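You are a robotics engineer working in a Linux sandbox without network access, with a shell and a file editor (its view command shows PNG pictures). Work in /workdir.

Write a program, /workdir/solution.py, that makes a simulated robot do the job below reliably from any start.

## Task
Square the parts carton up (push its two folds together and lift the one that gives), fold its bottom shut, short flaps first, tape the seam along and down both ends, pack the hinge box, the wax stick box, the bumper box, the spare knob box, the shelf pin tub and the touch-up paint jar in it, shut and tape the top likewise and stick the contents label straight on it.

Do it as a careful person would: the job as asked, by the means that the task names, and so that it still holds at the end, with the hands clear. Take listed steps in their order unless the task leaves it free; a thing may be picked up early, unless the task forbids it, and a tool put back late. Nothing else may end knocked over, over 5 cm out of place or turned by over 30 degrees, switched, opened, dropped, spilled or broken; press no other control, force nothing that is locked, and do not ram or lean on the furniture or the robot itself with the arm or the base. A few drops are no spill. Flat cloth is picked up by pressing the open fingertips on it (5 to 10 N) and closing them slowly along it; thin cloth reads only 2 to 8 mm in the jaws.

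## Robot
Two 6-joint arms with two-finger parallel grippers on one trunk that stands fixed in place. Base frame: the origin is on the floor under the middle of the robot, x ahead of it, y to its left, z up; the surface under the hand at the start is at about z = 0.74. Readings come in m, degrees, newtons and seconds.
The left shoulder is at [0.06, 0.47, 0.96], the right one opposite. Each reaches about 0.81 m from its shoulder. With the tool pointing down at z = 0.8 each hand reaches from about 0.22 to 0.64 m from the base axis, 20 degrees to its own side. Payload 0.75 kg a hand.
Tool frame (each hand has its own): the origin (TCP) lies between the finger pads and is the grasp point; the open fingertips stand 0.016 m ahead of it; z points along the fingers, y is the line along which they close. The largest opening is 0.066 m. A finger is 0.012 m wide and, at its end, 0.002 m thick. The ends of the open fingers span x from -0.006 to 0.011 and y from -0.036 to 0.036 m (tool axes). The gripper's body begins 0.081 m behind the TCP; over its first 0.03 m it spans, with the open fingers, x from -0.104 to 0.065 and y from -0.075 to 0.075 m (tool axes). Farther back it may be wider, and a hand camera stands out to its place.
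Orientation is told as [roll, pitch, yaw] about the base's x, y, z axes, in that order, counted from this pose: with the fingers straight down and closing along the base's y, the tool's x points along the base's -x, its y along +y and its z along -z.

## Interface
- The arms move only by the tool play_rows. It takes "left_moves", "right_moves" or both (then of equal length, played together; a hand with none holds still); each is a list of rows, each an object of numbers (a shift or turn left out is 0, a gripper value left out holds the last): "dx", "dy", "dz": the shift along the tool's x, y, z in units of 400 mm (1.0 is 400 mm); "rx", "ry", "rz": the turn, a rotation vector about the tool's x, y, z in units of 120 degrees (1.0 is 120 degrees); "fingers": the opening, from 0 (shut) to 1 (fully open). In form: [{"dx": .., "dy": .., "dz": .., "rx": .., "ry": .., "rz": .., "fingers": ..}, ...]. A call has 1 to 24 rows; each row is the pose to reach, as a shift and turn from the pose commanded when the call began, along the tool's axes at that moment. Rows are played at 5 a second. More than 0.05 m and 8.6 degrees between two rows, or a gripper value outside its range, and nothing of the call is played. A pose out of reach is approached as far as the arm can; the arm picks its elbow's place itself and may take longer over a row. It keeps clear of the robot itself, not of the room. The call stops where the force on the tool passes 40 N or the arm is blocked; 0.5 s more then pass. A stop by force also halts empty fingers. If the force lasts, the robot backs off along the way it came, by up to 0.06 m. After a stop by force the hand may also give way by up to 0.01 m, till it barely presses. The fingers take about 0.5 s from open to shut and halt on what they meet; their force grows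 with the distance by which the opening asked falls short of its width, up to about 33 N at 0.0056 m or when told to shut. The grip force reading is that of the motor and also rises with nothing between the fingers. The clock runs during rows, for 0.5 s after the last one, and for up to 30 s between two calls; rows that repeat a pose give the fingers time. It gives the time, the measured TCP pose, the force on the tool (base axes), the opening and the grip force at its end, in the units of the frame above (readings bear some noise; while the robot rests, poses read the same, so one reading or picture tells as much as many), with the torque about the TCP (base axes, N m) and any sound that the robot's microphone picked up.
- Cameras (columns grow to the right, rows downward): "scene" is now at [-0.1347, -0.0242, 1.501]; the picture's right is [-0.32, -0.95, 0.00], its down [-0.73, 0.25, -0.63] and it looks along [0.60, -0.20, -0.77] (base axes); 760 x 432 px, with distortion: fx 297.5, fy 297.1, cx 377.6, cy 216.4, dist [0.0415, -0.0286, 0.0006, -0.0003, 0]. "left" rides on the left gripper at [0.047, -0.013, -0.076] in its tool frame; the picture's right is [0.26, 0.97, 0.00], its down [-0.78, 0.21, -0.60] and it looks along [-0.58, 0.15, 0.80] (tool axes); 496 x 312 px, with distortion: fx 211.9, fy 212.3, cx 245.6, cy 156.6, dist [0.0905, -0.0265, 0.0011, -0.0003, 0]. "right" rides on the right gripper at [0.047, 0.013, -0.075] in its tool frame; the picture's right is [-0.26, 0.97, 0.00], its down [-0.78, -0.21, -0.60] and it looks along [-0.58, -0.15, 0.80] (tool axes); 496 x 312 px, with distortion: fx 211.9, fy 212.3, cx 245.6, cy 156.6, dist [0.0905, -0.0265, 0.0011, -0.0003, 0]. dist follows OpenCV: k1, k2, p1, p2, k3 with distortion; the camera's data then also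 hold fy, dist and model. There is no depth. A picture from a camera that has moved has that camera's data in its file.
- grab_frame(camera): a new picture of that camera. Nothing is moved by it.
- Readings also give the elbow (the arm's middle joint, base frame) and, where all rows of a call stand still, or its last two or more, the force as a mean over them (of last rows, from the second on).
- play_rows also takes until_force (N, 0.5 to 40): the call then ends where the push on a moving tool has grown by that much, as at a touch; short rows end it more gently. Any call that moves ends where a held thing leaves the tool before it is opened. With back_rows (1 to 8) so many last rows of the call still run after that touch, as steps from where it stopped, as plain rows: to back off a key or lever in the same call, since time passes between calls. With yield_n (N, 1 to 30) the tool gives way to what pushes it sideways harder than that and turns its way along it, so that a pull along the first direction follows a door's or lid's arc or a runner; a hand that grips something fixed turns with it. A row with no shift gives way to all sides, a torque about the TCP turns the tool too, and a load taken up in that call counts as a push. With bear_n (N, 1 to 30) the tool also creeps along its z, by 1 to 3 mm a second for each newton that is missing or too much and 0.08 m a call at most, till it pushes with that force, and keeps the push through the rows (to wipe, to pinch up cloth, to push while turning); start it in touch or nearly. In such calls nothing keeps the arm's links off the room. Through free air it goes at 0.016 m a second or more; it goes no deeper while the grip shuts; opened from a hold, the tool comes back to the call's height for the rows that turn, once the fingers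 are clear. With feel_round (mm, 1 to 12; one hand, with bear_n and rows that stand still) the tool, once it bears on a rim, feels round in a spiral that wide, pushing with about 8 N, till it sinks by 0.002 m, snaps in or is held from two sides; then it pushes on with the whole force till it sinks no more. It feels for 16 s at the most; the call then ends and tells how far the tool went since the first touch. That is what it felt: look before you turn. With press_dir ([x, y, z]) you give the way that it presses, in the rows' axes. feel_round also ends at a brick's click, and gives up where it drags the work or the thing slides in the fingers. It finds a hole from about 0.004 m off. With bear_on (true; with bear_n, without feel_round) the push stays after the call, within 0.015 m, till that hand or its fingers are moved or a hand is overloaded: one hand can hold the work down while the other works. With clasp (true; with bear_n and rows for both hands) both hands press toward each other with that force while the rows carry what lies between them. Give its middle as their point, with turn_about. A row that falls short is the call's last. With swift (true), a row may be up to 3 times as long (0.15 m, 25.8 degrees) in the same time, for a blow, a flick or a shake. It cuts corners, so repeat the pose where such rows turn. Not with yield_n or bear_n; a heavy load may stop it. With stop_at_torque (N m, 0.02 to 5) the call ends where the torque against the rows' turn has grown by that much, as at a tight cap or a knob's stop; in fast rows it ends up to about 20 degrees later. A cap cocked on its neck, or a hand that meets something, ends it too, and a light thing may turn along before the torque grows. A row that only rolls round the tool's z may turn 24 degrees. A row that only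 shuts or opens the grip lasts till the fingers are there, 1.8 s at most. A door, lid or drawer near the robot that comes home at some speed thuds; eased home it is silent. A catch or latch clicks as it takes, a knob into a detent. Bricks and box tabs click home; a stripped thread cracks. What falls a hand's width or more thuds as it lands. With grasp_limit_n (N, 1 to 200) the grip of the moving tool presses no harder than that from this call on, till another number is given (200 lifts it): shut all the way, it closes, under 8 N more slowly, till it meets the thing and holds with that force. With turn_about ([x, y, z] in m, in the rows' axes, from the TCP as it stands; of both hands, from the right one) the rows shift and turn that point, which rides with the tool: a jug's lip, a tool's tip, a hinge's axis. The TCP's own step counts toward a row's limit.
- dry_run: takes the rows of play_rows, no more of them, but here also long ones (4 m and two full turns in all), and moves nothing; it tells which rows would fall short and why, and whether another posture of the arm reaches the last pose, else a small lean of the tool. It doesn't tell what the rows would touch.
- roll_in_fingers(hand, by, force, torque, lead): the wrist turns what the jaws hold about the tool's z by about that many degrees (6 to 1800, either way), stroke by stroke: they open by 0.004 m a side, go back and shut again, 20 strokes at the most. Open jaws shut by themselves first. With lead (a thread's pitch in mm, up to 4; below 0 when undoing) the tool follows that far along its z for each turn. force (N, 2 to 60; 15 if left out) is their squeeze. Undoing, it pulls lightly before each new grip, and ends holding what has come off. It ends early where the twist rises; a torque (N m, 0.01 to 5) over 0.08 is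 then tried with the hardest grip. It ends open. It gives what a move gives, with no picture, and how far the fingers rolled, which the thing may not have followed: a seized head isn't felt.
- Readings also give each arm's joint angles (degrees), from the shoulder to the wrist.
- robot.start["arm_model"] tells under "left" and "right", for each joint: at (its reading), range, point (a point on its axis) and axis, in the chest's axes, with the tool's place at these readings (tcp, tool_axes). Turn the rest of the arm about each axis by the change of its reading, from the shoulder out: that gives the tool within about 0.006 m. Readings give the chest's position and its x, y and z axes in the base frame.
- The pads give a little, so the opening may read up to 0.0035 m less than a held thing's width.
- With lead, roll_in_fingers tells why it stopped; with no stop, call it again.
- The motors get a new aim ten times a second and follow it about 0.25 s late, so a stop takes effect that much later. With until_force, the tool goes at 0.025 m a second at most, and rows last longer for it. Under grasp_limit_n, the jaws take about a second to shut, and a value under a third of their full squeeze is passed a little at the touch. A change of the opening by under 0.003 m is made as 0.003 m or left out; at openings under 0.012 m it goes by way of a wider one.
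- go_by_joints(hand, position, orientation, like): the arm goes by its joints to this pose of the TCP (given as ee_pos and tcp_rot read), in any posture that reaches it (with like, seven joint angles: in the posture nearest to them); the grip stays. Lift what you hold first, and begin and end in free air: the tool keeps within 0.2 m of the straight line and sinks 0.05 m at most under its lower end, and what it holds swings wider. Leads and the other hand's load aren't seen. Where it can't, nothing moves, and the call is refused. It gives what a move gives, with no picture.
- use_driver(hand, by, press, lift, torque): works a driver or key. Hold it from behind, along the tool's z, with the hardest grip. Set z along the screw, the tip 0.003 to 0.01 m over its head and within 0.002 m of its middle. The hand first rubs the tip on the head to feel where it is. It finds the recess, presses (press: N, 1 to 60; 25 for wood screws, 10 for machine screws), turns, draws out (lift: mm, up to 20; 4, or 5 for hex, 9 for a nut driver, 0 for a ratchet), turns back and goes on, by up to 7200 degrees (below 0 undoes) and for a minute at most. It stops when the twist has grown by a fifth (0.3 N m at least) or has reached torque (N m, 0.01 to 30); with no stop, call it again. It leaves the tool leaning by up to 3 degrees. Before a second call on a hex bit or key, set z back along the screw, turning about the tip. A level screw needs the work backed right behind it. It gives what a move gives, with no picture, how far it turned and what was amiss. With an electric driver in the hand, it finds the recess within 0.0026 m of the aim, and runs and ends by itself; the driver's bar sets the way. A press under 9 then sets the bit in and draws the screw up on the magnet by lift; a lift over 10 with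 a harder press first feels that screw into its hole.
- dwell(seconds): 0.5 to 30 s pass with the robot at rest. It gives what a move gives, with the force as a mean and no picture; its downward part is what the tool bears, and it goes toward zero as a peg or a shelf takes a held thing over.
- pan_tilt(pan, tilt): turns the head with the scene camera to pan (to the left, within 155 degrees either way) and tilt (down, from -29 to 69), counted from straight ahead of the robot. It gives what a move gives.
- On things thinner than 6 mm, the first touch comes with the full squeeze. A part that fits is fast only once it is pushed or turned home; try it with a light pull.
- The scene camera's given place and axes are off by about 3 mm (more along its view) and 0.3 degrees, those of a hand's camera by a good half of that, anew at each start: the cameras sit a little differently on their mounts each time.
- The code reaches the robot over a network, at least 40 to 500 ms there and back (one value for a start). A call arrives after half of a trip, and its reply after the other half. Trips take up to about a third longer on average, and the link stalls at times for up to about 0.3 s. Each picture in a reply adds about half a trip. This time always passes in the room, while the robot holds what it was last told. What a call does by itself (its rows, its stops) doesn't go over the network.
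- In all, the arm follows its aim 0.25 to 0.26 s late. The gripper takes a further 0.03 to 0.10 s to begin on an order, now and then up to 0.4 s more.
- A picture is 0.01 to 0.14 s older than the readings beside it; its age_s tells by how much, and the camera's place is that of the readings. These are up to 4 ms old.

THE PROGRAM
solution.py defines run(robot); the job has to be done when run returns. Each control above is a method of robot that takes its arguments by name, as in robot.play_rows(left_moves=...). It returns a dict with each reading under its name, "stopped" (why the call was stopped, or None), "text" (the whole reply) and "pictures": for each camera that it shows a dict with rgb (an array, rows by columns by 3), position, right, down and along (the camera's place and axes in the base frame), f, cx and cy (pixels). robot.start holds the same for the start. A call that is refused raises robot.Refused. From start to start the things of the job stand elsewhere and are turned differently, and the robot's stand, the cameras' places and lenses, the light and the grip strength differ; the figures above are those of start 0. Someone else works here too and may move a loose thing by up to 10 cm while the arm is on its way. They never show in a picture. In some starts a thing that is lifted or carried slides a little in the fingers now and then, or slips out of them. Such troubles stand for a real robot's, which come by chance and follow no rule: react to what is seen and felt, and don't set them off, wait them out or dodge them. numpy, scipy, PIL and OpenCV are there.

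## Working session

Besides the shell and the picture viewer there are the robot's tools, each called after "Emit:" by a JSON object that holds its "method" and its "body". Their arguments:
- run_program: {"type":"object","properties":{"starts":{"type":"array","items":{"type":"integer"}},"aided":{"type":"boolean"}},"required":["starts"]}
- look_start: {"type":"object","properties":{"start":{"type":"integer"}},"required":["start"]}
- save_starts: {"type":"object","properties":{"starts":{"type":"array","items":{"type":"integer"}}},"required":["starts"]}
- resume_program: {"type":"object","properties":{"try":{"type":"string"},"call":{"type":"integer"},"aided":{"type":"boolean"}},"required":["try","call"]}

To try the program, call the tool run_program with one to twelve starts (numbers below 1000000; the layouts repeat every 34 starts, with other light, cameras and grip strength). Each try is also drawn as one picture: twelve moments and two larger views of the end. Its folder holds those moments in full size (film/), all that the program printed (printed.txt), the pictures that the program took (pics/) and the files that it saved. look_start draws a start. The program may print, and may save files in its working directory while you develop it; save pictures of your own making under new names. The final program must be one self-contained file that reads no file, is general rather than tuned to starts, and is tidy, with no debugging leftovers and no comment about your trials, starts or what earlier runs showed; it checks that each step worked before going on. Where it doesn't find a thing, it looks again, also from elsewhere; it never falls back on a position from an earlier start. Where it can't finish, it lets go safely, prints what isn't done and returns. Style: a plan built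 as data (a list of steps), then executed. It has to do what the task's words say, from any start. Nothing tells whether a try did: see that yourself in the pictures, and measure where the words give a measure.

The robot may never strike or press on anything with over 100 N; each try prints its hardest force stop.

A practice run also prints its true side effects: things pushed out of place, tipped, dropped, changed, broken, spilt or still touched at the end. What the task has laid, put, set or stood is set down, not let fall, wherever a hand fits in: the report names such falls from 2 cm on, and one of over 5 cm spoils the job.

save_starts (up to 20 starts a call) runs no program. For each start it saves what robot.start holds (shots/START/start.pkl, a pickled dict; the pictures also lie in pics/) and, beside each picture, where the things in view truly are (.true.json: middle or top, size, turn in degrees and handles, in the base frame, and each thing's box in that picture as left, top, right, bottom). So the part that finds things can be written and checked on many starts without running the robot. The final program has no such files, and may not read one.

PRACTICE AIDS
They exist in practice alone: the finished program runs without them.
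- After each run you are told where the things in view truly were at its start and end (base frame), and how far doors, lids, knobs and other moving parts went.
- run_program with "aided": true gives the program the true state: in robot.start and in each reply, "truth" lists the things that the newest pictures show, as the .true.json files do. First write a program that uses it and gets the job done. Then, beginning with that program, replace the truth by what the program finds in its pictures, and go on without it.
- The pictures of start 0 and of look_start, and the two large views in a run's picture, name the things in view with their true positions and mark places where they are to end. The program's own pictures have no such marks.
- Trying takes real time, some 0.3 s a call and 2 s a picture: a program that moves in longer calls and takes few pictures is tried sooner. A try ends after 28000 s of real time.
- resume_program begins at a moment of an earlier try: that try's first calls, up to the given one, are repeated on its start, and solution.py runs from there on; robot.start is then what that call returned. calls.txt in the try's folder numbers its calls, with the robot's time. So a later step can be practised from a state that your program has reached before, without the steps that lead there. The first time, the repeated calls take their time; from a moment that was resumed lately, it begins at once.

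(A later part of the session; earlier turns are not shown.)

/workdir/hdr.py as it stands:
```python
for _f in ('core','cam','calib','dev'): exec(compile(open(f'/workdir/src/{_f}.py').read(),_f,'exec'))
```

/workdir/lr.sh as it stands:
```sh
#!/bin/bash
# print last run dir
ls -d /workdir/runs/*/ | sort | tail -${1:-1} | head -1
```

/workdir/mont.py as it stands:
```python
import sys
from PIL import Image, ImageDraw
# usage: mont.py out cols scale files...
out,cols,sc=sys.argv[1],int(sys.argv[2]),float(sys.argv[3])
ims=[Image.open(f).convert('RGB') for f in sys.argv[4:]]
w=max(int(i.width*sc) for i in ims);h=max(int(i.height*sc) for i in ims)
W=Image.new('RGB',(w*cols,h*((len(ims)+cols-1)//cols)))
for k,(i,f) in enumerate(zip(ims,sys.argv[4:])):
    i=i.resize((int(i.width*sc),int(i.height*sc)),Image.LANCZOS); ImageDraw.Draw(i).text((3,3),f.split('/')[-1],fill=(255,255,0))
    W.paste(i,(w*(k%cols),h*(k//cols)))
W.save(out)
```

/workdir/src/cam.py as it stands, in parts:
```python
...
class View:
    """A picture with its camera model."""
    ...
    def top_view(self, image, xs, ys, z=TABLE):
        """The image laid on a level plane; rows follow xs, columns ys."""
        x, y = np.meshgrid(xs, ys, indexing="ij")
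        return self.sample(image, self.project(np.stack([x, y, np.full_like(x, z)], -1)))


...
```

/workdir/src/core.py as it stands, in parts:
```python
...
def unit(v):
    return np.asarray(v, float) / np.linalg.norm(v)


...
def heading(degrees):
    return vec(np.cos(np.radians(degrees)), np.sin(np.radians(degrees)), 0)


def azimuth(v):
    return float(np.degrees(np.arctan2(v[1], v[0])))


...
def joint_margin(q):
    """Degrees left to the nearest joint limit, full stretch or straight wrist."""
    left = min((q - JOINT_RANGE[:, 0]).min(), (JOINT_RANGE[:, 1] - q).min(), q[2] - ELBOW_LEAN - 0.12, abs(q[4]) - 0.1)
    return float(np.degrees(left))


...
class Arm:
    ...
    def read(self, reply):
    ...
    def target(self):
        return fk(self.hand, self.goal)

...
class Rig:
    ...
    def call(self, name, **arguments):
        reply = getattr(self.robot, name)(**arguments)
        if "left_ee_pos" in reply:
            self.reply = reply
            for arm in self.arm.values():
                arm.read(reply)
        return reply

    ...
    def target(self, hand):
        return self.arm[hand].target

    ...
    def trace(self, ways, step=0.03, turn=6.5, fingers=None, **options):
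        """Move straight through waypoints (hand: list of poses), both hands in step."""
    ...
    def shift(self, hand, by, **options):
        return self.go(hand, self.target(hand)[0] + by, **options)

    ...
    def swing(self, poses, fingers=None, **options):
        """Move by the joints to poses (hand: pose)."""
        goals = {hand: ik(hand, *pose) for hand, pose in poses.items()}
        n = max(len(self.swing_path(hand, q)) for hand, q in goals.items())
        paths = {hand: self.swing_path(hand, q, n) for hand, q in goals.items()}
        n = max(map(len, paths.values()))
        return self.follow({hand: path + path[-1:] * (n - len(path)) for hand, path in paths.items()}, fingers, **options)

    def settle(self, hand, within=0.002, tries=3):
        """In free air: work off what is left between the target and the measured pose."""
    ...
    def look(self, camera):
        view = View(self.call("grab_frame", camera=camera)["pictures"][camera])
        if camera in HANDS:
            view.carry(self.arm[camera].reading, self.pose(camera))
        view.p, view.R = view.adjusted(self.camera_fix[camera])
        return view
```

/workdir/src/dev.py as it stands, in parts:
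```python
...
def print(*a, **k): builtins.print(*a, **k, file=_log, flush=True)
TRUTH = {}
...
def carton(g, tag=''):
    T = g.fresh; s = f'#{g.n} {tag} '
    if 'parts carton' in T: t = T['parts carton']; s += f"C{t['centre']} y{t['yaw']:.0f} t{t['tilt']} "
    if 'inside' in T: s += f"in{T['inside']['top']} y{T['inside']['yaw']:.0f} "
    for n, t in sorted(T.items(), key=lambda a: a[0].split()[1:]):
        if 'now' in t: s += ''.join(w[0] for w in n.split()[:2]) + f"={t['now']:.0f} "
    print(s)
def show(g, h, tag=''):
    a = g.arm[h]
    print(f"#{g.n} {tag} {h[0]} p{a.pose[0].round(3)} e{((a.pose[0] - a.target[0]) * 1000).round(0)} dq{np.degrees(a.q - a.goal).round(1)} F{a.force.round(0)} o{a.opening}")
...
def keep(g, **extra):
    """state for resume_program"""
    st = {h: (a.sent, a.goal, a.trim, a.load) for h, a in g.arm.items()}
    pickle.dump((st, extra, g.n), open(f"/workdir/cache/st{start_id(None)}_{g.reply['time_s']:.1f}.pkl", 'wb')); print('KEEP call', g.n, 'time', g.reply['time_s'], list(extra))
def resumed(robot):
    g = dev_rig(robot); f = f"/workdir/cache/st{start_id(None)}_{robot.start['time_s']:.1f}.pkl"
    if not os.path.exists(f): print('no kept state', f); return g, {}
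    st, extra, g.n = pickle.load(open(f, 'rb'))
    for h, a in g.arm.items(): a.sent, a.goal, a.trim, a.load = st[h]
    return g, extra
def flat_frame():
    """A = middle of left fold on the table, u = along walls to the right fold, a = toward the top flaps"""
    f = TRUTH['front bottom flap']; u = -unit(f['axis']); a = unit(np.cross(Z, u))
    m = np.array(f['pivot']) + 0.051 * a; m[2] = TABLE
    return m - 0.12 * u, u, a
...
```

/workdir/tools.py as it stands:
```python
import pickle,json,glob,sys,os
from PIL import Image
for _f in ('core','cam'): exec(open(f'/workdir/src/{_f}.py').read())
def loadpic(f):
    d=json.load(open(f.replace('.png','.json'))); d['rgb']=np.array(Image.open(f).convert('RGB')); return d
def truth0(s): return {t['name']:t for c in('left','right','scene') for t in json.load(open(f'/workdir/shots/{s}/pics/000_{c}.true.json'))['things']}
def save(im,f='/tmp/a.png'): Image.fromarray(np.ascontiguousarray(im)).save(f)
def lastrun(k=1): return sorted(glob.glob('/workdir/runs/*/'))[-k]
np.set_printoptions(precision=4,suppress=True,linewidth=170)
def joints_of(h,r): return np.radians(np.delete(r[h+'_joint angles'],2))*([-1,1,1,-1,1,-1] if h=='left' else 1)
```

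View /tmp/a.png

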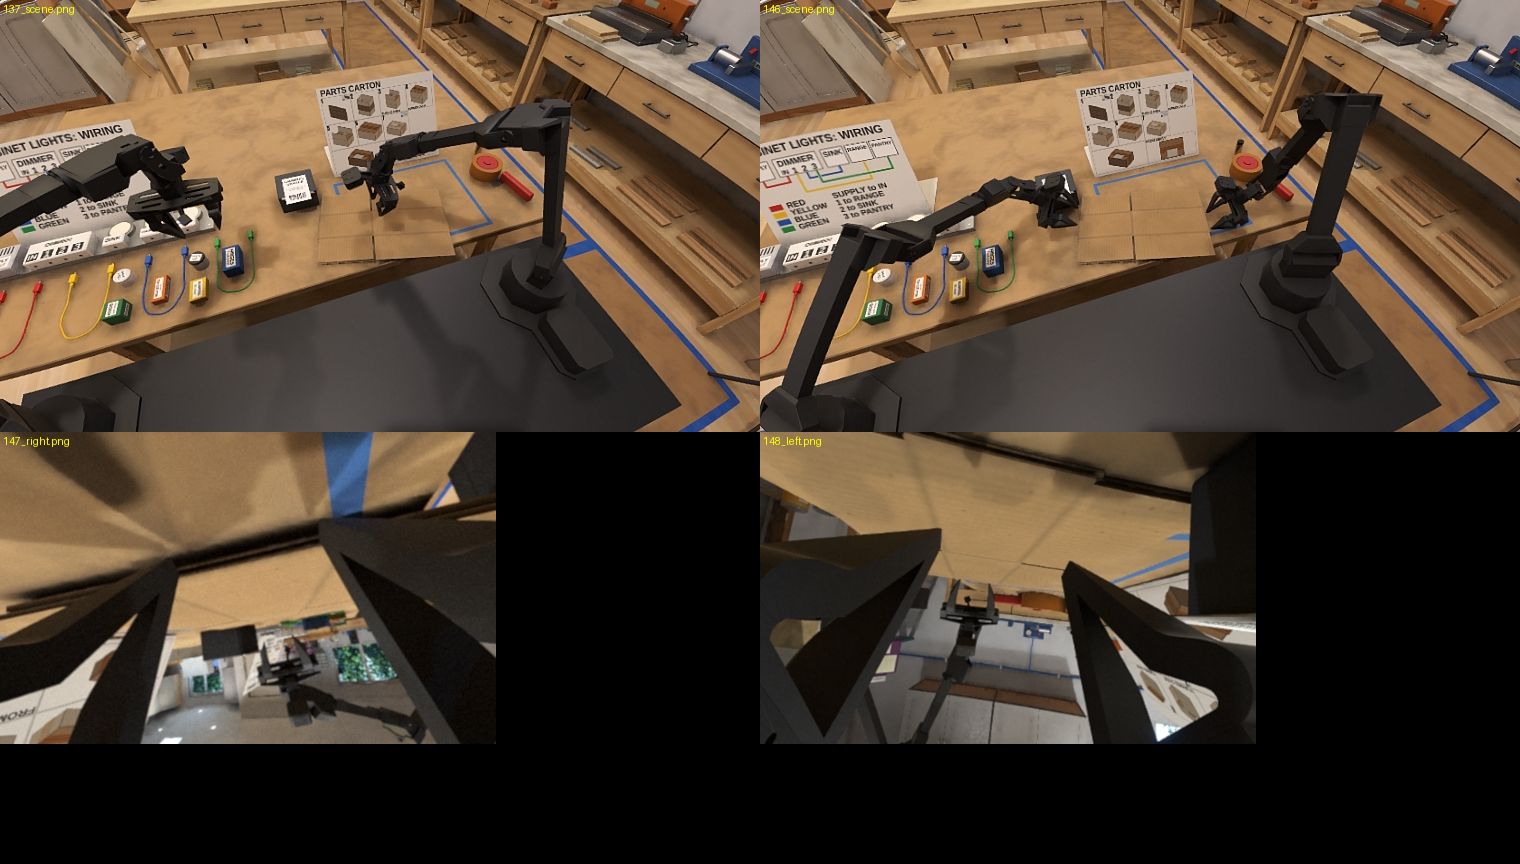

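```bash
cd /workdir && cat hdr.py - > solution.py <<'E'
def run(robot):
    g,_=resumed(robot); g.look('scene'); L,Rr='left','right'
    A,u,a=flat_frame(); print(A,u,a)
    C=A+0.41*u; az=azimuth(u)
    RL=aim(-45,42); RR=aim(az+180,45)
    PL=A-0.02*a-0.016*RL[:,2]+0.004*Z-0.002*u; PR=C-0.016*RR[:,2]+0.005*Z-0.02*a
    g.swing({L:(PL-0.02*u+0.06*Z,RL),Rr:(PR+0.02*u+0.06*Z,RR)},{L:0,Rr:1}); g.settle(L); g.settle(Rr)
    g.trace({L:[(PL-0.02*u,RL)],Rr:[(PR+0.02*u,RR)]},step=0.01); show(g,L); show(g,Rr); carton(g)
    g.trace({L:[(PL+0.006*u,RL)],Rr:[(PR-0.008*u,RR)]},step=0.005); show(g,L); show(g,Rr); carton(g); g.look(Rr); g.look(L); g.look('scene'); 
    B=A+0.24*u
    for th in (5,10,20,30,45,60,75,90):
        c=B+0.17*(np.cos(np.radians(th))*u+np.sin(np.radians(th))*Z)
        g.go(Rr,c+(PR-C)-0.014*u,step=0.008); show(g,L,th); show(g,Rr); carton(g)
        if th in (20,60,90): g.look('scene')
    g.call('dwell',seconds=0.5); keep(g)
    g.shift(Rr,0.06*u,step=0.008); carton(g,'released'); g.call('dwell',seconds=3); carton(g); g.look('scene')
E
```

```text
(no output)
```

Emit:
{"method": "resume_program", "body": {"try": "011_start0", "call": 109, "aided": true}}

```text
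start 0: the program ran to its end; ended at 230 s after 25 calls; force stops 1, the hardest at 40 N; side effects: none; picture: runs/012_start0/film.png
truly, at the start (base frame, m): hinge box middle [0.308, 0.049, 0.76], turned 97.0 degrees; parts carton inside top [0.425, -0.26, 0.828], turned -90.0 degrees; wax stick box middle [0.345, -0.045, 0.751], turned -89.0 degrees; bumper box middle [0.424, 0.112, 0.75], turned 159.0 degrees; spare knob box middle [0.42, -0.045, 0.76], turned -89.0 degrees; shelf pin tub middle [0.502, 0.003, 0.757], turned 146.0 degrees; touch-up paint jar middle [0.414, 0.019, 0.761], turned -159.0 degrees; contents label middle [0.59, 0.005, 0.815], turned -90.0 degrees; parts carton front bottom flap middle [0.376, -0.26, 0.742], turned to 0.0 degrees (shut 90.0, open 0.0); parts carton left bottom flap middle [0.38, -0.225, 0.749], turned to 0.0 degrees (shut 90.0, open 0.0); parts carton back bottom flap middle [0.376, -0.43, 0.752], turned to 0.0 degrees (shut 90.0, open 0.0); parts carton left wall middle [0.47, -0.225, 0.749], turned to 2.0 degrees (shut 90.0, open 0.0); parts carton back wall middle [0.47, -0.43, 0.752], turned to 178.0 degrees (shut 90.0, open 0.0); parts carton left top flap middle [0.56, -0.225, 0.749], turned to 0.0 degrees (shut 90.0, open 0.0); parts carton front top flap middle [0.564, -0.26, 0.742], turned to 0.0 degrees (shut 90.0, open 0.0); parts carton back top flap middle [0.564, -0.43, 0.752], turned to 0.0 degrees (shut 90.0, open 0.0)
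truly, at the end (base frame, m): parts carton middle [0.445, -0.155, 0.743], turned -102.0 degrees; hinge box middle [0.417, 0.221, 0.76], turned -179.0 degrees; parts carton inside top [0.403, -0.145, 0.83], turned -102.0 degrees; wax stick box middle [0.393, 0.407, 0.751], turned 1.0 degrees; bumper box middle [0.358, 0.311, 0.75], turned -179.0 degrees; spare knob box middle [0.355, 0.499, 0.76], turned 0.0 degrees; shelf pin tub middle [0.456, 0.499, 0.757], turned -165.0 degrees; touch-up paint jar middle [0.446, 0.31, 0.761], turned -106.0 degrees; contents label middle [0.59, 0.005, 0.815], turned -90.0 degrees; parts carton left wall middle [0.457, -0.102, 0.798], turned to 37.1 degrees (shut 90.0, open 0.0); parts carton back wall middle [0.418, -0.287, 0.849], turned to 142.9 degrees (shut 90.0, open 0.0); parts carton left bottom flap middle [0.369, -0.085, 0.796], turned to 4.2 degrees (shut 90.0, open 0.0); parts carton back bottom flap middle [0.326, -0.267, 0.851], turned to -0.0 degrees (shut 90.0, open 0.0); parts carton right bottom flap middle [0.318, -0.32, 0.797], turned to 1.3 degrees (shut 90.0, open 0.0); parts carton front bottom flap middle [0.354, -0.135, 0.743], turned to -1.9 degrees (shut 90.0, open 0.0); parts carton left top flap middle [0.545, -0.122, 0.796], turned to 1.4 degrees (shut 90.0, open 0.0)
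truly, parts that move: parts carton front bottom flap turns from 90 (shut) to 0 (open) degrees: 0 at the start, -1.9 to 0.1 on the way, -1.9 at the end; parts carton left bottom flap turns from 90 (shut) to 0 (open) degrees: 0 at the start, 0 to 21.2 on the way, 4.2 at the end; parts carton back bottom flap turns from 90 (shut) to 0 (open) degrees: 0 at the start, -0.1 to 0 on the way, -0 at the end; parts carton left wall turns from 90 (shut) to 0 (open) degrees: 2 at the start, 2 to 96 on the way, 37.1 at the end; parts carton back wall turns from 90 (shut) to 0 (open) degrees: 178 at the start, 84 to 178 on the way, 142.9 at the end; parts carton left top flap turns from 90 (shut) to 0 (open) degrees: 0 at the start, -0.1 to 5.9 on the way, 1.4 at the end; parts carton front top flap turns from 90 (shut) to 0 (open) degrees: 0 at the start, 0 to 0.2 on the way, 0.2 at the end; parts carton back top flap turns from 90 (shut) to 0 (open) degrees: 0 at the start, 0 to 0 on the way, 0 at the end
```

```bash
cd /workdir && d=$(./lr.sh); cut -c1-200 $d/log.txt; python3 mont.py /tmp/a.png 3 0.7 $(ls $d/pics/*.png | tail -7 | head -6); head -5 $d/calls.txt; tail -3 $d/calls.txt
```

```text
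[ 0.4703 -0.0335  0.74  ] [-0.2496 -0.9684 -0.    ] [ 0.9684 -0.2496  0.    ]
#115  l p[ 0.449 -0.001  0.759] e[ 1. -2.  4.] dq[-0.1 -0.4 -0.2 -0.9  0.1  0.5] F[0. 1. 1.] o0.0
#115  r p[ 0.341 -0.457  0.758] e[ 1. -1.  2.] dq[-0.2 -0.2 -0.1 -0.3  0.4  0.1] F[-3. -2.  5.] o0.0655
#115  C[0.44, -0.149, 0.742] y-105 t0 in[0.397, -0.138, 0.828] y-105 lb=0 fb=0 bb=0 lt=-0 lw=2 bw=178 
#116  l p[ 0.447 -0.021  0.759] e[6. 3. 4.] dq[ 0.6 -0.5  0.2  1.6  0.1 -1.6] F[2. 3. 2.] o0.0
#116  r p[ 0.352 -0.435  0.758] e[ 4. -6.  2.] dq[-0.9 -0.3 -0.4 -0.1  0.1  0.2] F[ 1. -8.  1.] o0.0659
#116  C[0.443, -0.147, 0.742] y-103 t0 in[0.4, -0.137, 0.828] y-103 lb=0 fb=0 bb=0 lt=-0 ft=0 lw=2 bw=178 
#120 5 l p[ 0.45  -0.018  0.759] e[9. 6. 4.] dq[ 0.9 -0.5  0.3  1.7  0.2 -1.6] F[2. 4. 2.] o0.0
#120  r p[ 0.348 -0.43   0.769] e[-1. -8. -2.] dq[-1.4  0.1  0.  -0.8 -0.3  1. ] F[ -4. -10.  -4.] o0.0659
#120  C[0.441, -0.144, 0.745] y-104 t1 in[0.398, -0.131, 0.831] y-104 lb=0 rb=0 fb=0 lt=-0 lw=2 rw=2 bw=178 
#121 10 l p[ 0.45  -0.018  0.759] e[9. 6. 4.] dq[ 1.  -0.5  0.3  1.7  0.3 -1.6] F[3. 4. 2.] o0.0
#121  r p[ 0.351 -0.429  0.786] e[ 1. -9.  0.] dq[-1.6 -0.1 -0.2 -0.7 -0.   1. ] F[-4. -9.  0.] o0.0659
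#121  C[0.44, -0.144, 0.749] y-105 t4 in[0.399, -0.127, 0.836] y-105 lb=0 rb=0 fb=0 rt=-0 lw=2 rw=2 bw=178 
#122 20 l p[ 0.451 -0.018  0.759] e[9. 6. 4.] dq[ 1.  -0.5  0.3  1.7  0.3 -1.6] F[1. 3. 2.] o0.0
#122  r p[ 0.353 -0.423  0.813] e[  1. -10.  -2.] dq[-1.6  0.2 -0.3 -0.8 -0.3  0.7] F[-3. -8. -3.] o0.0659
#122  C[0.44, -0.144, 0.744] y-105 t1 in[0.398, -0.132, 0.831] y-105 lb=0 rb=0 fb=0 lt=1 lw=18 rw=18 bw=162 
#124 30 l p[ 0.451 -0.018  0.759] e[9. 6. 4.] dq[ 1.  -0.5  0.3  1.7  0.3 -1.6] F[3. 4. 2.] o0.0
#124  r p[ 0.357 -0.408  0.842] e[ 2. -7.  1.] dq[-1.2 -0.1 -0.3 -0.4 -0.   0.4] F[  2. -11.   1.] o0.0659
#124  C[0.44, -0.145, 0.742] y-105 t0 in[0.397, -0.134, 0.828] y-105 lb=0 rb=0 fb=0 lt=2 lw=32 rw=32 bw=148 
#125 45 l p[ 0.451 -0.018  0.759] e[9. 6. 4.] dq[ 1.  -0.5  0.3  1.7  0.3 -1.6] F[2. 4. 2.] o0.0
#125  r p[ 0.363 -0.38   0.878] e[ 2. -5.  1.] dq[-1.  -0.3  0.  -0.  -0.  -0.3] F[-6. -3.  0.] o0.0659
#125  C[0.44, -0.145, 0.742] y-105 t0 in[0.397, -0.134, 0.828] y-105 lb=0 rb=0 fb=0 lt=2 lw=47 rw=47 bw=133 
#126 60 l p[ 0.45  -0.018  0.759] e[8. 6. 4.] dq[ 0.9 -0.5  0.3  1.8  0.3 -1.8] F[3. 3. 1.] o0.0
#126  r p[ 0.371 -0.347  0.905] e[ 1. -6.  1.] dq[-1.1 -0.4  0.1 -0.2  0.3 -0.3] F[ 2. -3.  0.] o0.0659
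#126  C[0.44, -0.147, 0.742] y-104 t0 in[0.397, -0.136, 0.828] y-104 lb=0 rb=0 fb=0 lt=2 lw=62 rw=62 bw=118 
#128 75 l p[ 0.452 -0.018  0.761] e[10.  6.  7.] dq[ 1.  -0.7  0.3  1.8  0.4 -3.1] F[1. 6. 5.] o0.0
#128  r p[ 0.382 -0.31   0.922] e[ 1. -9.  1.] dq[-1.4 -0.6  0.3 -0.8  0.1 -1. ] F[-4. -9. -1.] o0.0659
#128  C[0.446, -0.152, 0.742] y-101 t0 in[0.403, -0.144, 0.829] y-101 lb=11 rb=1 bb=0 lt=6 lw=78 rw=78 bw=102 
#129 90 l p[ 0.456 -0.013  0.761] e[15. 11.  6.] dq[ 1.6 -0.7  0.3  1.3  0.3 -4.3] F[4. 8. 1.] o0.0
#129  r p[ 0.395 -0.269  0.925] e[  3. -11.  -1.] dq[-1.5 -0.4  0.3 -1.1 -0.1 -0.2] F[  2. -12.   1.] o0.0659
#129  C[0.452, -0.165, 0.743] y-101 t1 in[0.407, -0.156, 0.829] y-101 lb=21 rb=3 bb=-0 lt=2 lw=96 rw=96 bw=84 
KEEP call 131 time 223.3 []
#132 released C[0.445, -0.155, 0.742] y-102 t0 in[0.402, -0.145, 0.829] y-102 lb=9 rb=1 bb=-0 fb=-1 lw=71 rw=71 bw=109 
#133  C[0.445, -0.155, 0.743] y-102 t1 in[0.403, -0.145, 0.83] y-102 lb=4 bb=-0 rb=1 fb=-2 lw=37 bw=143 rw=37 
1 0.1 s grab_frame
2 3.9 s play_rows
3 5.0 s play_rows
4 6.2 s play_rows
5 8.4 s play_rows
132 226.0 s play_rows
133 229.6 s dwell
134 229.7 s grab_frame
```

View /tmp/a.png

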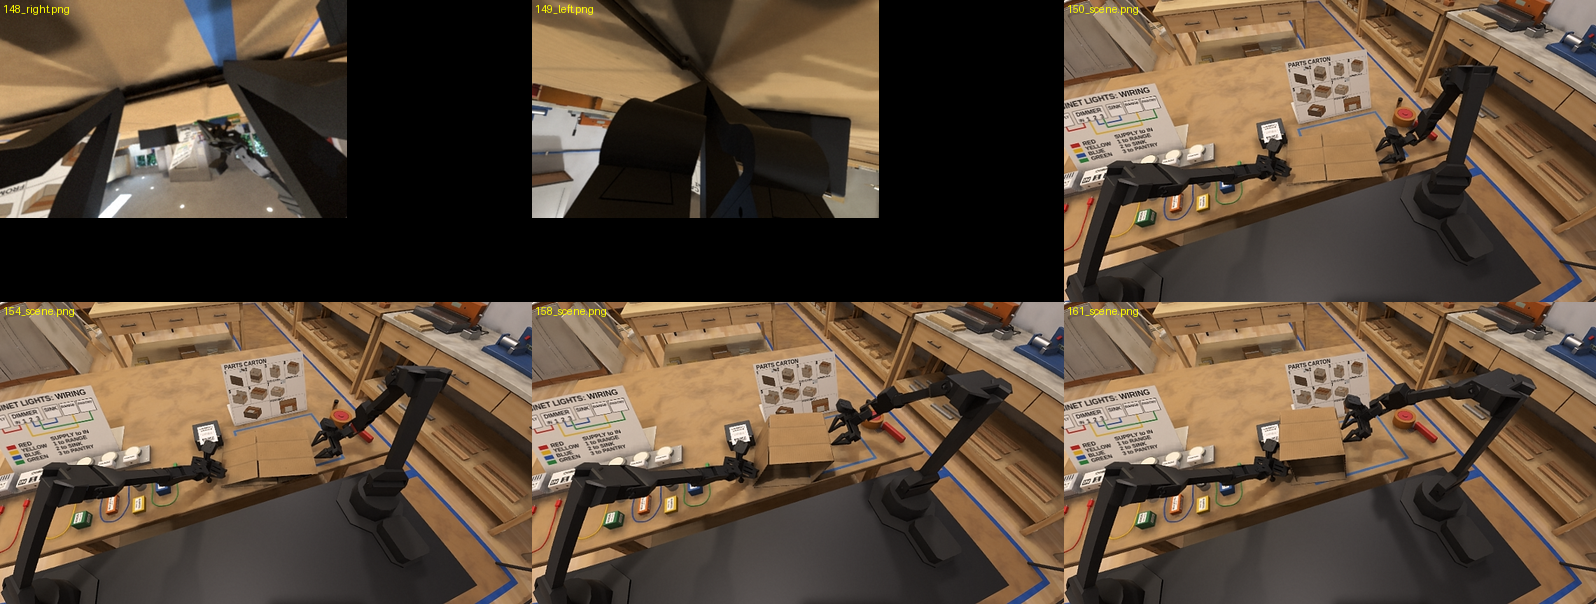

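```bash
cd /workdir && cat >> src/dev.py <<'E'
def watch(g, n=8, dt=0.5):
    for k in range(n): g.call('dwell', seconds=dt); carton(g, f"t={g.reply['time_s']:.1f}")
E
cat hdr.py - > solution.py <<'E'
def run(robot):
    g,_=resumed(robot); g.look('scene'); L,Rr='left','right'
    t=TRUTH['parts carton']; u=heading(t['yaw']); a=np.cross(Z,u); A=vec(*t['centre'][:2],TABLE)-0.12*u
    g.shift(L,-0.07*g.target(L)[1][:,2]+0.02*Z); carton(g,'left away'); watch(g,2)
    t=TRUTH['parts carton']; u=heading(t['yaw']); a=np.cross(Z,u); A=vec(*t['centre'][:2],TABLE)-0.12*u
    RL=aim(azimuth(a)-10,30); P=A+0.06*u-0.122*a+0.004*Z-0.016*RL[:,2]
    g.go(L,g.target(L)[0]-0.12*a+0.02*Z); g.go(L,P-0.05*a+0.03*Z,RL); g.settle(L); g.go(L,P+0.02*Z); g.go(L,P-0.003*Z,step=0.008); show(g,L); carton(g,'pressed'); g.look('scene')
    t=TRUTH['parts carton']; u=heading(t['yaw']); a=np.cross(Z,u); A=vec(*t['centre'][:2],TABLE)-0.12*u
    B=A+0.24*u; RR=g.target(Rr)[1]
    g.call('dwell',seconds=0.5); keep(g)
    for th in (90,105,120,135,150,160):
        c=B+0.16*(np.cos(np.radians(th))*u+np.sin(np.radians(th))*Z)
        g.go(Rr,c-0.016*RR[:,2]-0.01*a,step=0.012); show(g,Rr,th); carton(g)
        if th in (135,160): g.look('scene')
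    g.shift(Rr,0.1*u+0.16*Z,step=0.045); carton(g,'released'); watch(g,8); watch(g,3,3); g.look('scene')
E
```

```text
(no output)
```

Emit:
{"method": "resume_program", "body": {"try": "012_start0", "call": 130, "aided": true}}

```text
start 0: the program ran to its end; ended at 267 s after 34 calls; force stops 3, the hardest at 47 N; side effects: none; picture: runs/013_start0/film.png
truly, at the start (base frame, m): hinge box middle [0.308, 0.049, 0.76], turned 97.0 degrees; parts carton inside top [0.425, -0.26, 0.828], turned -90.0 degrees; wax stick box middle [0.345, -0.045, 0.751], turned -89.0 degrees; bumper box middle [0.424, 0.112, 0.75], turned 159.0 degrees; spare knob box middle [0.42, -0.045, 0.76], turned -89.0 degrees; shelf pin tub middle [0.502, 0.003, 0.757], turned 146.0 degrees; touch-up paint jar middle [0.414, 0.019, 0.761], turned -159.0 degrees; contents label middle [0.59, 0.005, 0.815], turned -90.0 degrees; parts carton front bottom flap middle [0.376, -0.26, 0.742], turned to 0.0 degrees (shut 90.0, open 0.0); parts carton left bottom flap middle [0.38, -0.225, 0.749], turned to 0.0 degrees (shut 90.0, open 0.0); parts carton back bottom flap middle [0.376, -0.43, 0.752], turned to 0.0 degrees (shut 90.0, open 0.0); parts carton left wall middle [0.47, -0.225, 0.749], turned to 2.0 degrees (shut 90.0, open 0.0); parts carton back wall middle [0.47, -0.43, 0.752], turned to 178.0 degrees (shut 90.0, open 0.0); parts carton left top flap middle [0.56, -0.225, 0.749], turned to 0.0 degrees (shut 90.0, open 0.0); parts carton front top flap middle [0.564, -0.26, 0.742], turned to 0.0 degrees (shut 90.0, open 0.0); parts carton back top flap middle [0.564, -0.43, 0.752], turned to 0.0 degrees (shut 90.0, open 0.0)
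truly, at the end (base frame, m): parts carton middle [0.43, -0.126, 0.742], turned -116.0 degrees; hinge box middle [0.417, 0.221, 0.76], turned -179.0 degrees; wax stick box middle [0.393, 0.407, 0.751], turned 1.0 degrees; bumper box middle [0.358, 0.311, 0.75], turned -179.0 degrees; spare knob box middle [0.355, 0.499, 0.76], turned 0.0 degrees; shelf pin tub middle [0.456, 0.499, 0.757], turned -165.0 degrees; touch-up paint jar middle [0.446, 0.31, 0.761], turned -106.0 degrees; contents label middle [0.605, 0.037, 0.815], turned -102.0 degrees; parts carton front bottom flap middle [0.346, -0.085, 0.743], turned to 1.2 degrees (shut 90.0, open 0.0); parts carton left bottom flap middle [0.399, 0.016, 0.828], turned to 5.5 degrees (shut 90.0, open 0.0); parts carton back bottom flap middle [0.342, -0.092, 0.916], turned to -1.1 degrees (shut 90.0, open 0.0); parts carton right bottom flap middle [0.294, -0.2, 0.828], turned to -0.3 degrees (shut 90.0, open 0.0); parts carton back top flap middle [0.511, -0.174, 0.916], turned to -1.0 degrees (shut 90.0, open 0.0); parts carton left wall middle [0.482, -0.02, 0.829], turned to 87.2 degrees (shut 90.0, open 0.0); parts carton back wall middle [0.427, -0.133, 0.915], turned to 92.8 degrees (shut 90.0, open 0.0); parts carton right top flap middle [0.457, -0.277, 0.828], turned to 1.4 degrees (shut 90.0, open 0.0)
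truly, parts that move: parts carton front bottom flap turns from 90 (shut) to 0 (open) degrees: 0 at the start, -0.1 to 1.6 on the way, 1.2 at the end; parts carton left bottom flap turns from 90 (shut) to 0 (open) degrees: 0 at the start, 0 to 21.2 on the way, 5.5 at the end; parts carton back bottom flap turns from 90 (shut) to 0 (open) degrees: 0 at the start, -2.6 to 0 on the way, -1.1 at the end; parts carton left wall turns from 90 (shut) to 0 (open) degrees: 2 at the start, 2 to 98.8 on the way, 87.2 at the end; parts carton back wall turns from 90 (shut) to 0 (open) degrees: 178 at the start, 45 to 178 on the way, 92.8 at the end; parts carton left top flap turns from 90 (shut) to 0 (open) degrees: 0 at the start, -0.1 to 5.9 on the way, 1.3 at the end; parts carton front top flap turns from 90 (shut) to 0 (open) degrees: 0 at the start, -6.8 to 0.2 on the way, -0.3 at the end; parts carton back top flap turns from 90 (shut) to 0 (open) degrees: 0 at the start, -6.4 to 0 on the way, -1 at the end
```

```bash
cd /workdir && d=$(./lr.sh); cut -c1-200 $d/log.txt; python3 mont.py /tmp/a.png 2 0.8 $(ls $d/pics/*.png | tail -4); grep -n " 223" runs/012_start0/calls.txt
```

```text
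no kept state /workdir/cache/st0_222.2.pkl
#2 left away C[0.445, -0.167, 0.742] y-101 t0 in[0.401, -0.159, 0.828] y-101 lb=8 rb=1 bb=-0 rt=-0 lt=1 lw=99 bw=81 
#3 t=225.0 C[0.445, -0.167, 0.742] y-101 t0 in[0.401, -0.159, 0.828] y-101 lb=8 rb=1 bb=-0 rt=-0 lt=1 lw=99 bw=81 
#4 t=226.0 C[0.445, -0.167, 0.742] y-101 t0 in[0.401, -0.159, 0.828] y-101 lb=8 rb=1 bb=-0 rt=-0 lt=1 lw=99 bw=81 
   >> 6 ["left hand out of reach, approached as far as the arm can: row 4 (row 4: the arm would meet the robot's body; short by 0.022 m and 4.0 degrees)"]
   >> 7 ["left hand out of reach, approached as far as the arm can: row 1 (row 1: the arm would meet the robot's body; short by 0.028 m and 3.0 degrees)"]
   >> 8 ["left hand out of reach, approached as far as the arm can: row 1 (row 1: the arm would meet the robot's body; short by 0.01 m and 1.0 degrees)"]
   >> 9 ["left hand out of reach, approached as far as the arm can: row 1 (row 1: the arm would meet the robot's body; short by 0.008 m and 1.0 degrees)"]
   >> 11 ["left hand out of reach, approached as far as the arm can: row 3 (row 3: the arm would meet the robot's body; short by 0.005 m and 0.0 degrees)", 'the left wrist leant on something, up to 7 
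#11  l p[ 0.318 -0.052  0.776] e[-6. 28. 27.] dq[  2.7 -11.4  17.1  13.1  -9.4  -5.5] F[-2.  6.  7.] o0.0
#11 pressed C[0.444, -0.167, 0.742] y-101 t0 in[0.401, -0.158, 0.828] y-101 lb=8 fb=1 rb=1 bb=-0 rt=-0 bw=81 lw=99 
   >> 13 ['the left wrist leant on something, up to 7 N']
KEEP call 13 time 235.4 []
   >> 14 ['the left wrist leant on something, up to 7 N']
#14 90 r p[ 0.404 -0.286  0.913] e[-4.  7.  2.] dq[ 0.9 -0.2  0.4  1.1  0.4 -0.5] F[-0. -0. -2.] o0.0659
#14  C[0.45, -0.151, 0.742] y-105 t0 in[0.406, -0.139, 0.828] y-105 fb=1 lb=8 rb=1 bb=-0 rt=-0 bt=0 bw=93 
   >> 15 ['the left wrist leant on something, up to 7 N']
#15 105 r p[ 0.411 -0.245  0.908] e[-5.  8.  2.] dq[ 1.1 -0.4  0.4  0.9  0.   0.1] F[-2. -3. -1.] o0.0659
#15  C[0.419, -0.124, 0.742] y-123 t0 in[0.381, -0.1, 0.829] y-123 fb=0 rb=1 bb=-0 lb=8 rt=6 bt=0 bw=78 
   >> 16 ['the left wrist leant on something, up to 8 N']
#16 120 r p[ 0.419 -0.208  0.892] e[-5.  7.  2.] dq[ 1.  -0.4  0.4  1.  -0.1 -0.2] F[-6. -4. -2.] o0.0659
#16  C[0.403, -0.147, 0.751] y-124 t4 in[0.36, -0.12, 0.835] y-124 fb=0 rb=1 bb=-3 lb=6 rt=6 ft=-2 bt=0 
   >> 17 ['the left wrist leant on something, up to 8 N', 'stopped in row 6 (right hand): the force on the tool passed its limit at 40 N (the readings are from after the stop); the commanded pose is n
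#17 135 r p[ 0.442 -0.193  0.88 ] e[-0.  0. -0.] dq[0. 0. 0. 0. 0. 0.] F[ 2. -2.  1.] o0.0659
#17  C[0.415, -0.143, 0.755] y-119 t5 in[0.369, -0.126, 0.84] y-119 fb=1 rb=1 bb=-2 rt=11 ft=-7 bt=-3 bw=45 
   >> 19 ['stopped in row 6 (right hand): the force on the tool passed its limit at 40 N (the readings are from after the stop); the commanded pose is now the me']
#19 150 r p[ 0.45  -0.177  0.877] e[0. 0. 0.] dq[0. 0. 0. 0. 0. 0.] F[-0.  0.  2.] o0.0659
#19  C[0.422, -0.126, 0.755] y-117 t6 in[0.376, -0.111, 0.84] y-117 fb=2 rb=-0 bb=-2 rt=8 ft=-4 bt=-5 rw=135 
   >> 20 ['stopped in row 6 (right hand): the force on the tool passed its limit at 47 N (the readings are from after the stop); the commanded pose is now the me']
#20 160 r p[ 0.455 -0.167  0.875] e[ 0.  0. -0.] dq[0. 0. 0. 0. 0. 0.] F[-3.  0.  2.] o0.0659
#20  C[0.424, -0.112, 0.755] y-117 t6 in[0.38, -0.1, 0.841] y-117 fb=1 rb=-0 rt=2 ft=-0 bt=-6 rw=135 bw=45 
#22 released C[0.43, -0.126, 0.742] y-116 t0 in[0.39, -0.106, 0.828] y-116 fb=1 lb=6 bb=-1 rb=-0 bt=-1 lw=88 bw=92 
#23 t=248.6 C[0.43, -0.126, 0.742] y-116 t0 in[0.39, -0.106, 0.828] y-116 fb=1 lb=6 bb=-1 rb=-0 bt=-1 lw=87 bw=93 
#24 t=249.7 C[0.43, -0.126, 0.742] y-116 t0 in[0.39, -0.106, 0.828] y-116 fb=1 lb=6 bb=-1 rb=-0 bt=-1 lw=87 bw=93 
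#25 t=250.7 C[0.43, -0.126, 0.742] y-116 t0 in[0.39, -0.106, 0.828] y-116 fb=1 lb=6 bb=-1 rb=-0 bt=-1 lw=87 bw=93 
#26 t=251.8 C[0.43, -0.126, 0.742] y-116 t0 in[0.39, -0.106, 0.828] y-116 fb=1 lb=6 bb=-1 rb=-0 bt=-1 lw=87 bw=93 
#27 t=252.8 C[0.43, -0.126, 0.742] y-116 t0 in[0.39, -0.106, 0.828] y-116 fb=1 lb=6 bb=-1 rb=-0 bt=-1 lw=87 bw=93 
#28 t=253.9 C[0.43, -0.126, 0.742] y-116 t0 in[0.39, -0.106, 0.828] y-116 fb=1 lb=6 bb=-1 rb=-0 bt=-1 lw=87 bw=93 
#29 t=255.0 C[0.43, -0.126, 0.742] y-116 t0 in[0.39, -0.106, 0.828] y-116 fb=1 lb=6 bb=-1 rb=-0 bt=-1 lw=87 bw=93 
#30 t=256.0 C[0.43, -0.126, 0.742] y-116 t0 in[0.39, -0.106, 0.828] y-116 fb=1 lb=6 bb=-1 rb=-0 bt=-1 lw=87 bw=93 
#31 t=259.6 C[0.43, -0.126, 0.742] y-116 t0 in[0.39, -0.106, 0.828] y-116 fb=1 lb=6 bb=-1 rb=-0 bt=-1 lw=87 bw=93 
#32 t=263.1 C[0.43, -0.126, 0.742] y-116 t0 in[0.39, -0.106, 0.828] y-116 fb=1 lb=6 bb=-1 rb=-0 bt=-1 lw=87 bw=93 
#33 t=266.7 C[0.43, -0.126, 0.742] y-116 t0 in[0.39, -0.106, 0.828] y-116 fb=1 lb=6 bb=-1 rb=-0 bt=-1 lw=87 bw=93 
131:131 223.3 s dwell
```

View /tmp/a.png

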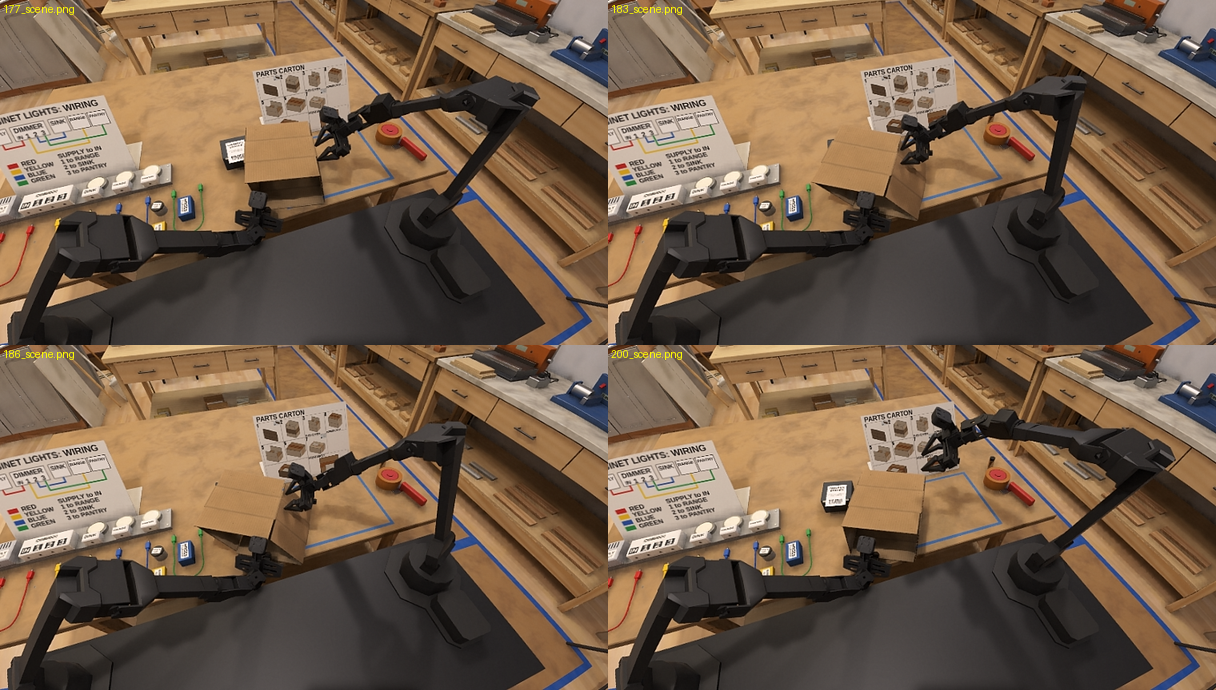

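```bash
cd /workdir
cat >> src/dev.py <<'E'
def keepview(g, cam, name):
    v = g.look(cam); pickle.dump(v.__dict__, open(f'view_{name}.pkl', 'wb')); return v
E
cat >> tools.py <<'E'
def loadview(f):
    v=View.__new__(View); v.__dict__.update(pickle.load(open(f,'rb'))); return v
E
cat hdr.py - > solution.py <<'E'
def run(robot):
    g,_=resumed(robot); L,Rr='left','right'
    g.look('scene'); c=vec(0.494,-0.681,0.769)
    def cam_at(pc, target, up):
        cp=vec(0.047,0.013,-0.075); Rc=np.column_stack([[-0.26,0.97,0],[-0.78,-0.21,-0.60],[-0.58,-0.15,0.80]])
        z=unit(target-pc); y=-unit(up-np.dot(up,z)*z); W=np.column_stack([np.cross(y,z),y,z]); U,_,V=np.linalg.svd(W@Rc.T); R=U@V
        return pc-R@cp,R
    k=0
    for pc,t,up in [((0.53,-0.675,0.99),(0.50,-0.68,0.77),-X),((0.62,-0.66,0.92),(0.58,-0.665,0.77),-X),((0.58,-0.53,0.88),(0.59,-0.66,0.77),-Z),((0.58,-0.80,0.88),(0.59,-0.66,0.77),-Z),((0.43,-0.56,0.89),(0.44,-0.70,0.77),-Z),((0.70,-0.66,0.89),(0.62,-0.66,0.77),-X)]:
        best=None
        for spin in range(0,360,15):
            p,R=cam_at(vec(*pc),vec(*t),rot(vec(*t)-vec(*pc),spin)@up)
            try: q=ik(Rr,p,R)
            except Trouble: continue
            tips=p+0.016*R[:,2]; block=p+R@vec(-0.104,0,-0.1)
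            if joint_margin(q)>8 and min(tips[2],block[2])>0.815:
                s=-np.abs(q[3:]).sum()
                if best is None or s>best[0]: best=(s,p,R)
        print(k,best is not None)
        if best:
            g.shift(Rr,vec(0,0,max(0.001,0.95-g.target(Rr)[0][2])))
            g.swing({Rr:(best[1]+0.06*Z,best[2])},{Rr:1}); g.go(Rr,best[1]); g.call('dwell',seconds=0.5); keepview(g,Rr,k)
        k+=1
    print(TRUTH['red tape gun'])
E
```

```text
(no output)
```

Emit:
{"method": "resume_program", "body": {"try": "009_start0", "call": 85, "aided": true}}

```text
start 0: the program ran to its end; ended at 217 s after 32 calls; force stops 0; side effects: none; picture: runs/014_start0/film.png
truly, at the start (base frame, m): hinge box middle [0.308, 0.049, 0.76], turned 97.0 degrees; parts carton inside top [0.425, -0.26, 0.828], turned -90.0 degrees; wax stick box middle [0.345, -0.045, 0.751], turned -89.0 degrees; bumper box middle [0.424, 0.112, 0.75], turned 159.0 degrees; spare knob box middle [0.42, -0.045, 0.76], turned -89.0 degrees; shelf pin tub middle [0.502, 0.003, 0.757], turned 146.0 degrees; touch-up paint jar middle [0.414, 0.019, 0.761], turned -159.0 degrees; contents label middle [0.59, 0.005, 0.815], turned -90.0 degrees; parts carton front bottom flap middle [0.376, -0.26, 0.742], turned to 0.0 degrees (shut 90.0, open 0.0); parts carton left bottom flap middle [0.38, -0.225, 0.749], turned to 0.0 degrees (shut 90.0, open 0.0); parts carton back bottom flap middle [0.376, -0.43, 0.752], turned to 0.0 degrees (shut 90.0, open 0.0); parts carton left wall middle [0.47, -0.225, 0.749], turned to 2.0 degrees (shut 90.0, open 0.0); parts carton back wall middle [0.47, -0.43, 0.752], turned to 178.0 degrees (shut 90.0, open 0.0);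 parts carton left top flap middle [0.56, -0.225, 0.749], turned to 0.0 degrees (shut 90.0, open 0.0); parts carton front top flap middle [0.564, -0.26, 0.742], turned to 0.0 degrees (shut 90.0, open 0.0); parts carton back top flap middle [0.564, -0.43, 0.752], turned to 0.0 degrees (shut 90.0, open 0.0)
truly, at the end (base frame, m): parts carton middle [0.47, -0.26, 0.742], turned -90.0 degrees; hinge box middle [0.359, 0.058, 0.76], turned 95.0 degrees; parts carton inside top [0.425, -0.26, 0.828], turned -90.0 degrees; wax stick box middle [0.393, 0.407, 0.751], turned 1.0 degrees; bumper box middle [0.358, 0.311, 0.75], turned -179.0 degrees; spare knob box middle [0.355, 0.499, 0.76], turned 0.0 degrees; shelf pin tub middle [0.456, 0.499, 0.757], turned -165.0 degrees; touch-up paint jar middle [0.446, 0.31, 0.761], turned -106.0 degrees; contents label middle [0.59, 0.005, 0.815], turned -90.0 degrees; red tape gun middle [0.538, -0.693, 0.769], turned 0.0 degrees; parts carton back bottom flap middle [0.376, -0.43, 0.752], turned to 0.0 degrees (shut 90.0, open 0.0); parts carton back wall middle [0.47, -0.43, 0.752], turned to 178.0 degrees (shut 90.0, open 0.0); parts carton back top flap middle [0.564, -0.43, 0.752], turned to 0.0 degrees (shut 90.0, open 0.0); green light lead middle [0.396, 0.22, 0.743]; green plug middle [0.506, 0.172, 0.747], turned -90.0 degrees; green plug middle [0.506, 0.268, 0.747], turned -90.0 degrees
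truly, parts that move: parts carton front bottom flap turns from 90 (shut) to 0 (open) degrees: 0 at the start, 0 to 0 on the way, 0 at the end; parts carton left bottom flap turns from 90 (shut) to 0 (open) degrees: 0 at the start, 0 to 0 on the way, 0 at the end; parts carton back bottom flap turns from 90 (shut) to 0 (open) degrees: 0 at the start, 0 to 0 on the way, 0 at the end; parts carton left wall turns from 90 (shut) to 0 (open) degrees: 2 at the start, 2 to 2 on the way, 2 at the end; parts carton back wall turns from 90 (shut) to 0 (open) degrees: 178 at the start, 178 to 178 on the way, 178 at the end; parts carton left top flap turns from 90 (shut) to 0 (open) degrees: 0 at the start, 0 to 0 on the way, 0 at the end; parts carton front top flap turns from 90 (shut) to 0 (open) degrees: 0 at the start, 0 to 0 on the way, 0 at the end; parts carton back top flap turns from 90 (shut) to 0 (open) degrees: 0 at the start, 0 to 0 on the way, 0 at the end
```

```bash
cd /workdir && d=$(./lr.sh); cut -c1-200 $d/log.txt; python3 mont.py /tmp/a.png 3 1.05 $(ls $d/pics/*right.png | tail -n +2)
```

```text
0 True
1 True
2 True
3 True
4 True
5 False
{'name': 'red tape gun', 'centre': [0.538, -0.693, 0.769], 'size': [0.307, 0.125, 0.058], 'yaw': 0.0, 'tilt': 0, 'foot_top_z': [0.74, 0.798], 'handles': [[0.444, -0.711, 0.769]]}
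```

View /tmp/a.png

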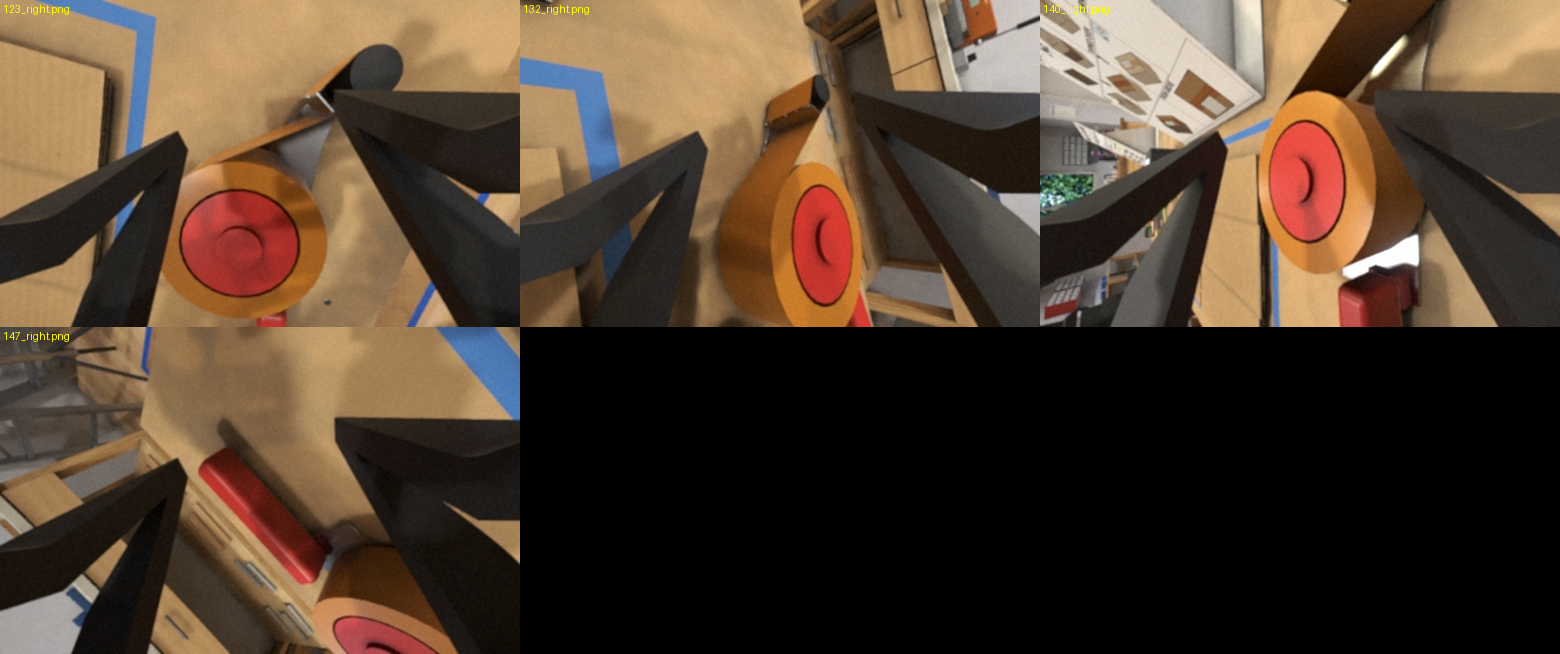

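```bash
cd /workdir && cat > /tmp/t.py <<'E'
exec(open('/workdir/tools.py').read())
d=lastrun()
ims=[]
for k,z in ((0,0.794),(1,0.794),(3,0.794),(4,0.784)):
    v=loadview(d+f'view_{k}.pkl'); print(v.p)
    xs=np.arange(0.72,0.36,-0.0005); ys=np.arange(-0.60,-0.78,-0.0005)
    im=v.top_view(v.rgb,xs,ys,z).copy()
    for x in np.arange(0.38,0.72,0.02): i=int((0.72-x)/0.0005); im[i,::4]=255; cv2.putText(im,f'{x:.2f}',(0,i),0,0.4,(255,255,0))
    for y in np.arange(-0.76,-0.6,0.02): j=int((-0.6-y)/0.0005); im[::4,j]=255; cv2.putText(im,f'{-y:.2f}'[1:],(j-12,12),0,0.4,(255,255,0))
    ims.append(im)
save(np.hstack(ims))
E
python3 /tmp/t.py
```

```text
[ 0.5272 -0.6745  0.9864]
[ 0.6171 -0.6598  0.9175]
[ 0.5785 -0.7938  0.882 ]
[ 0.426  -0.5619  0.8879]
```

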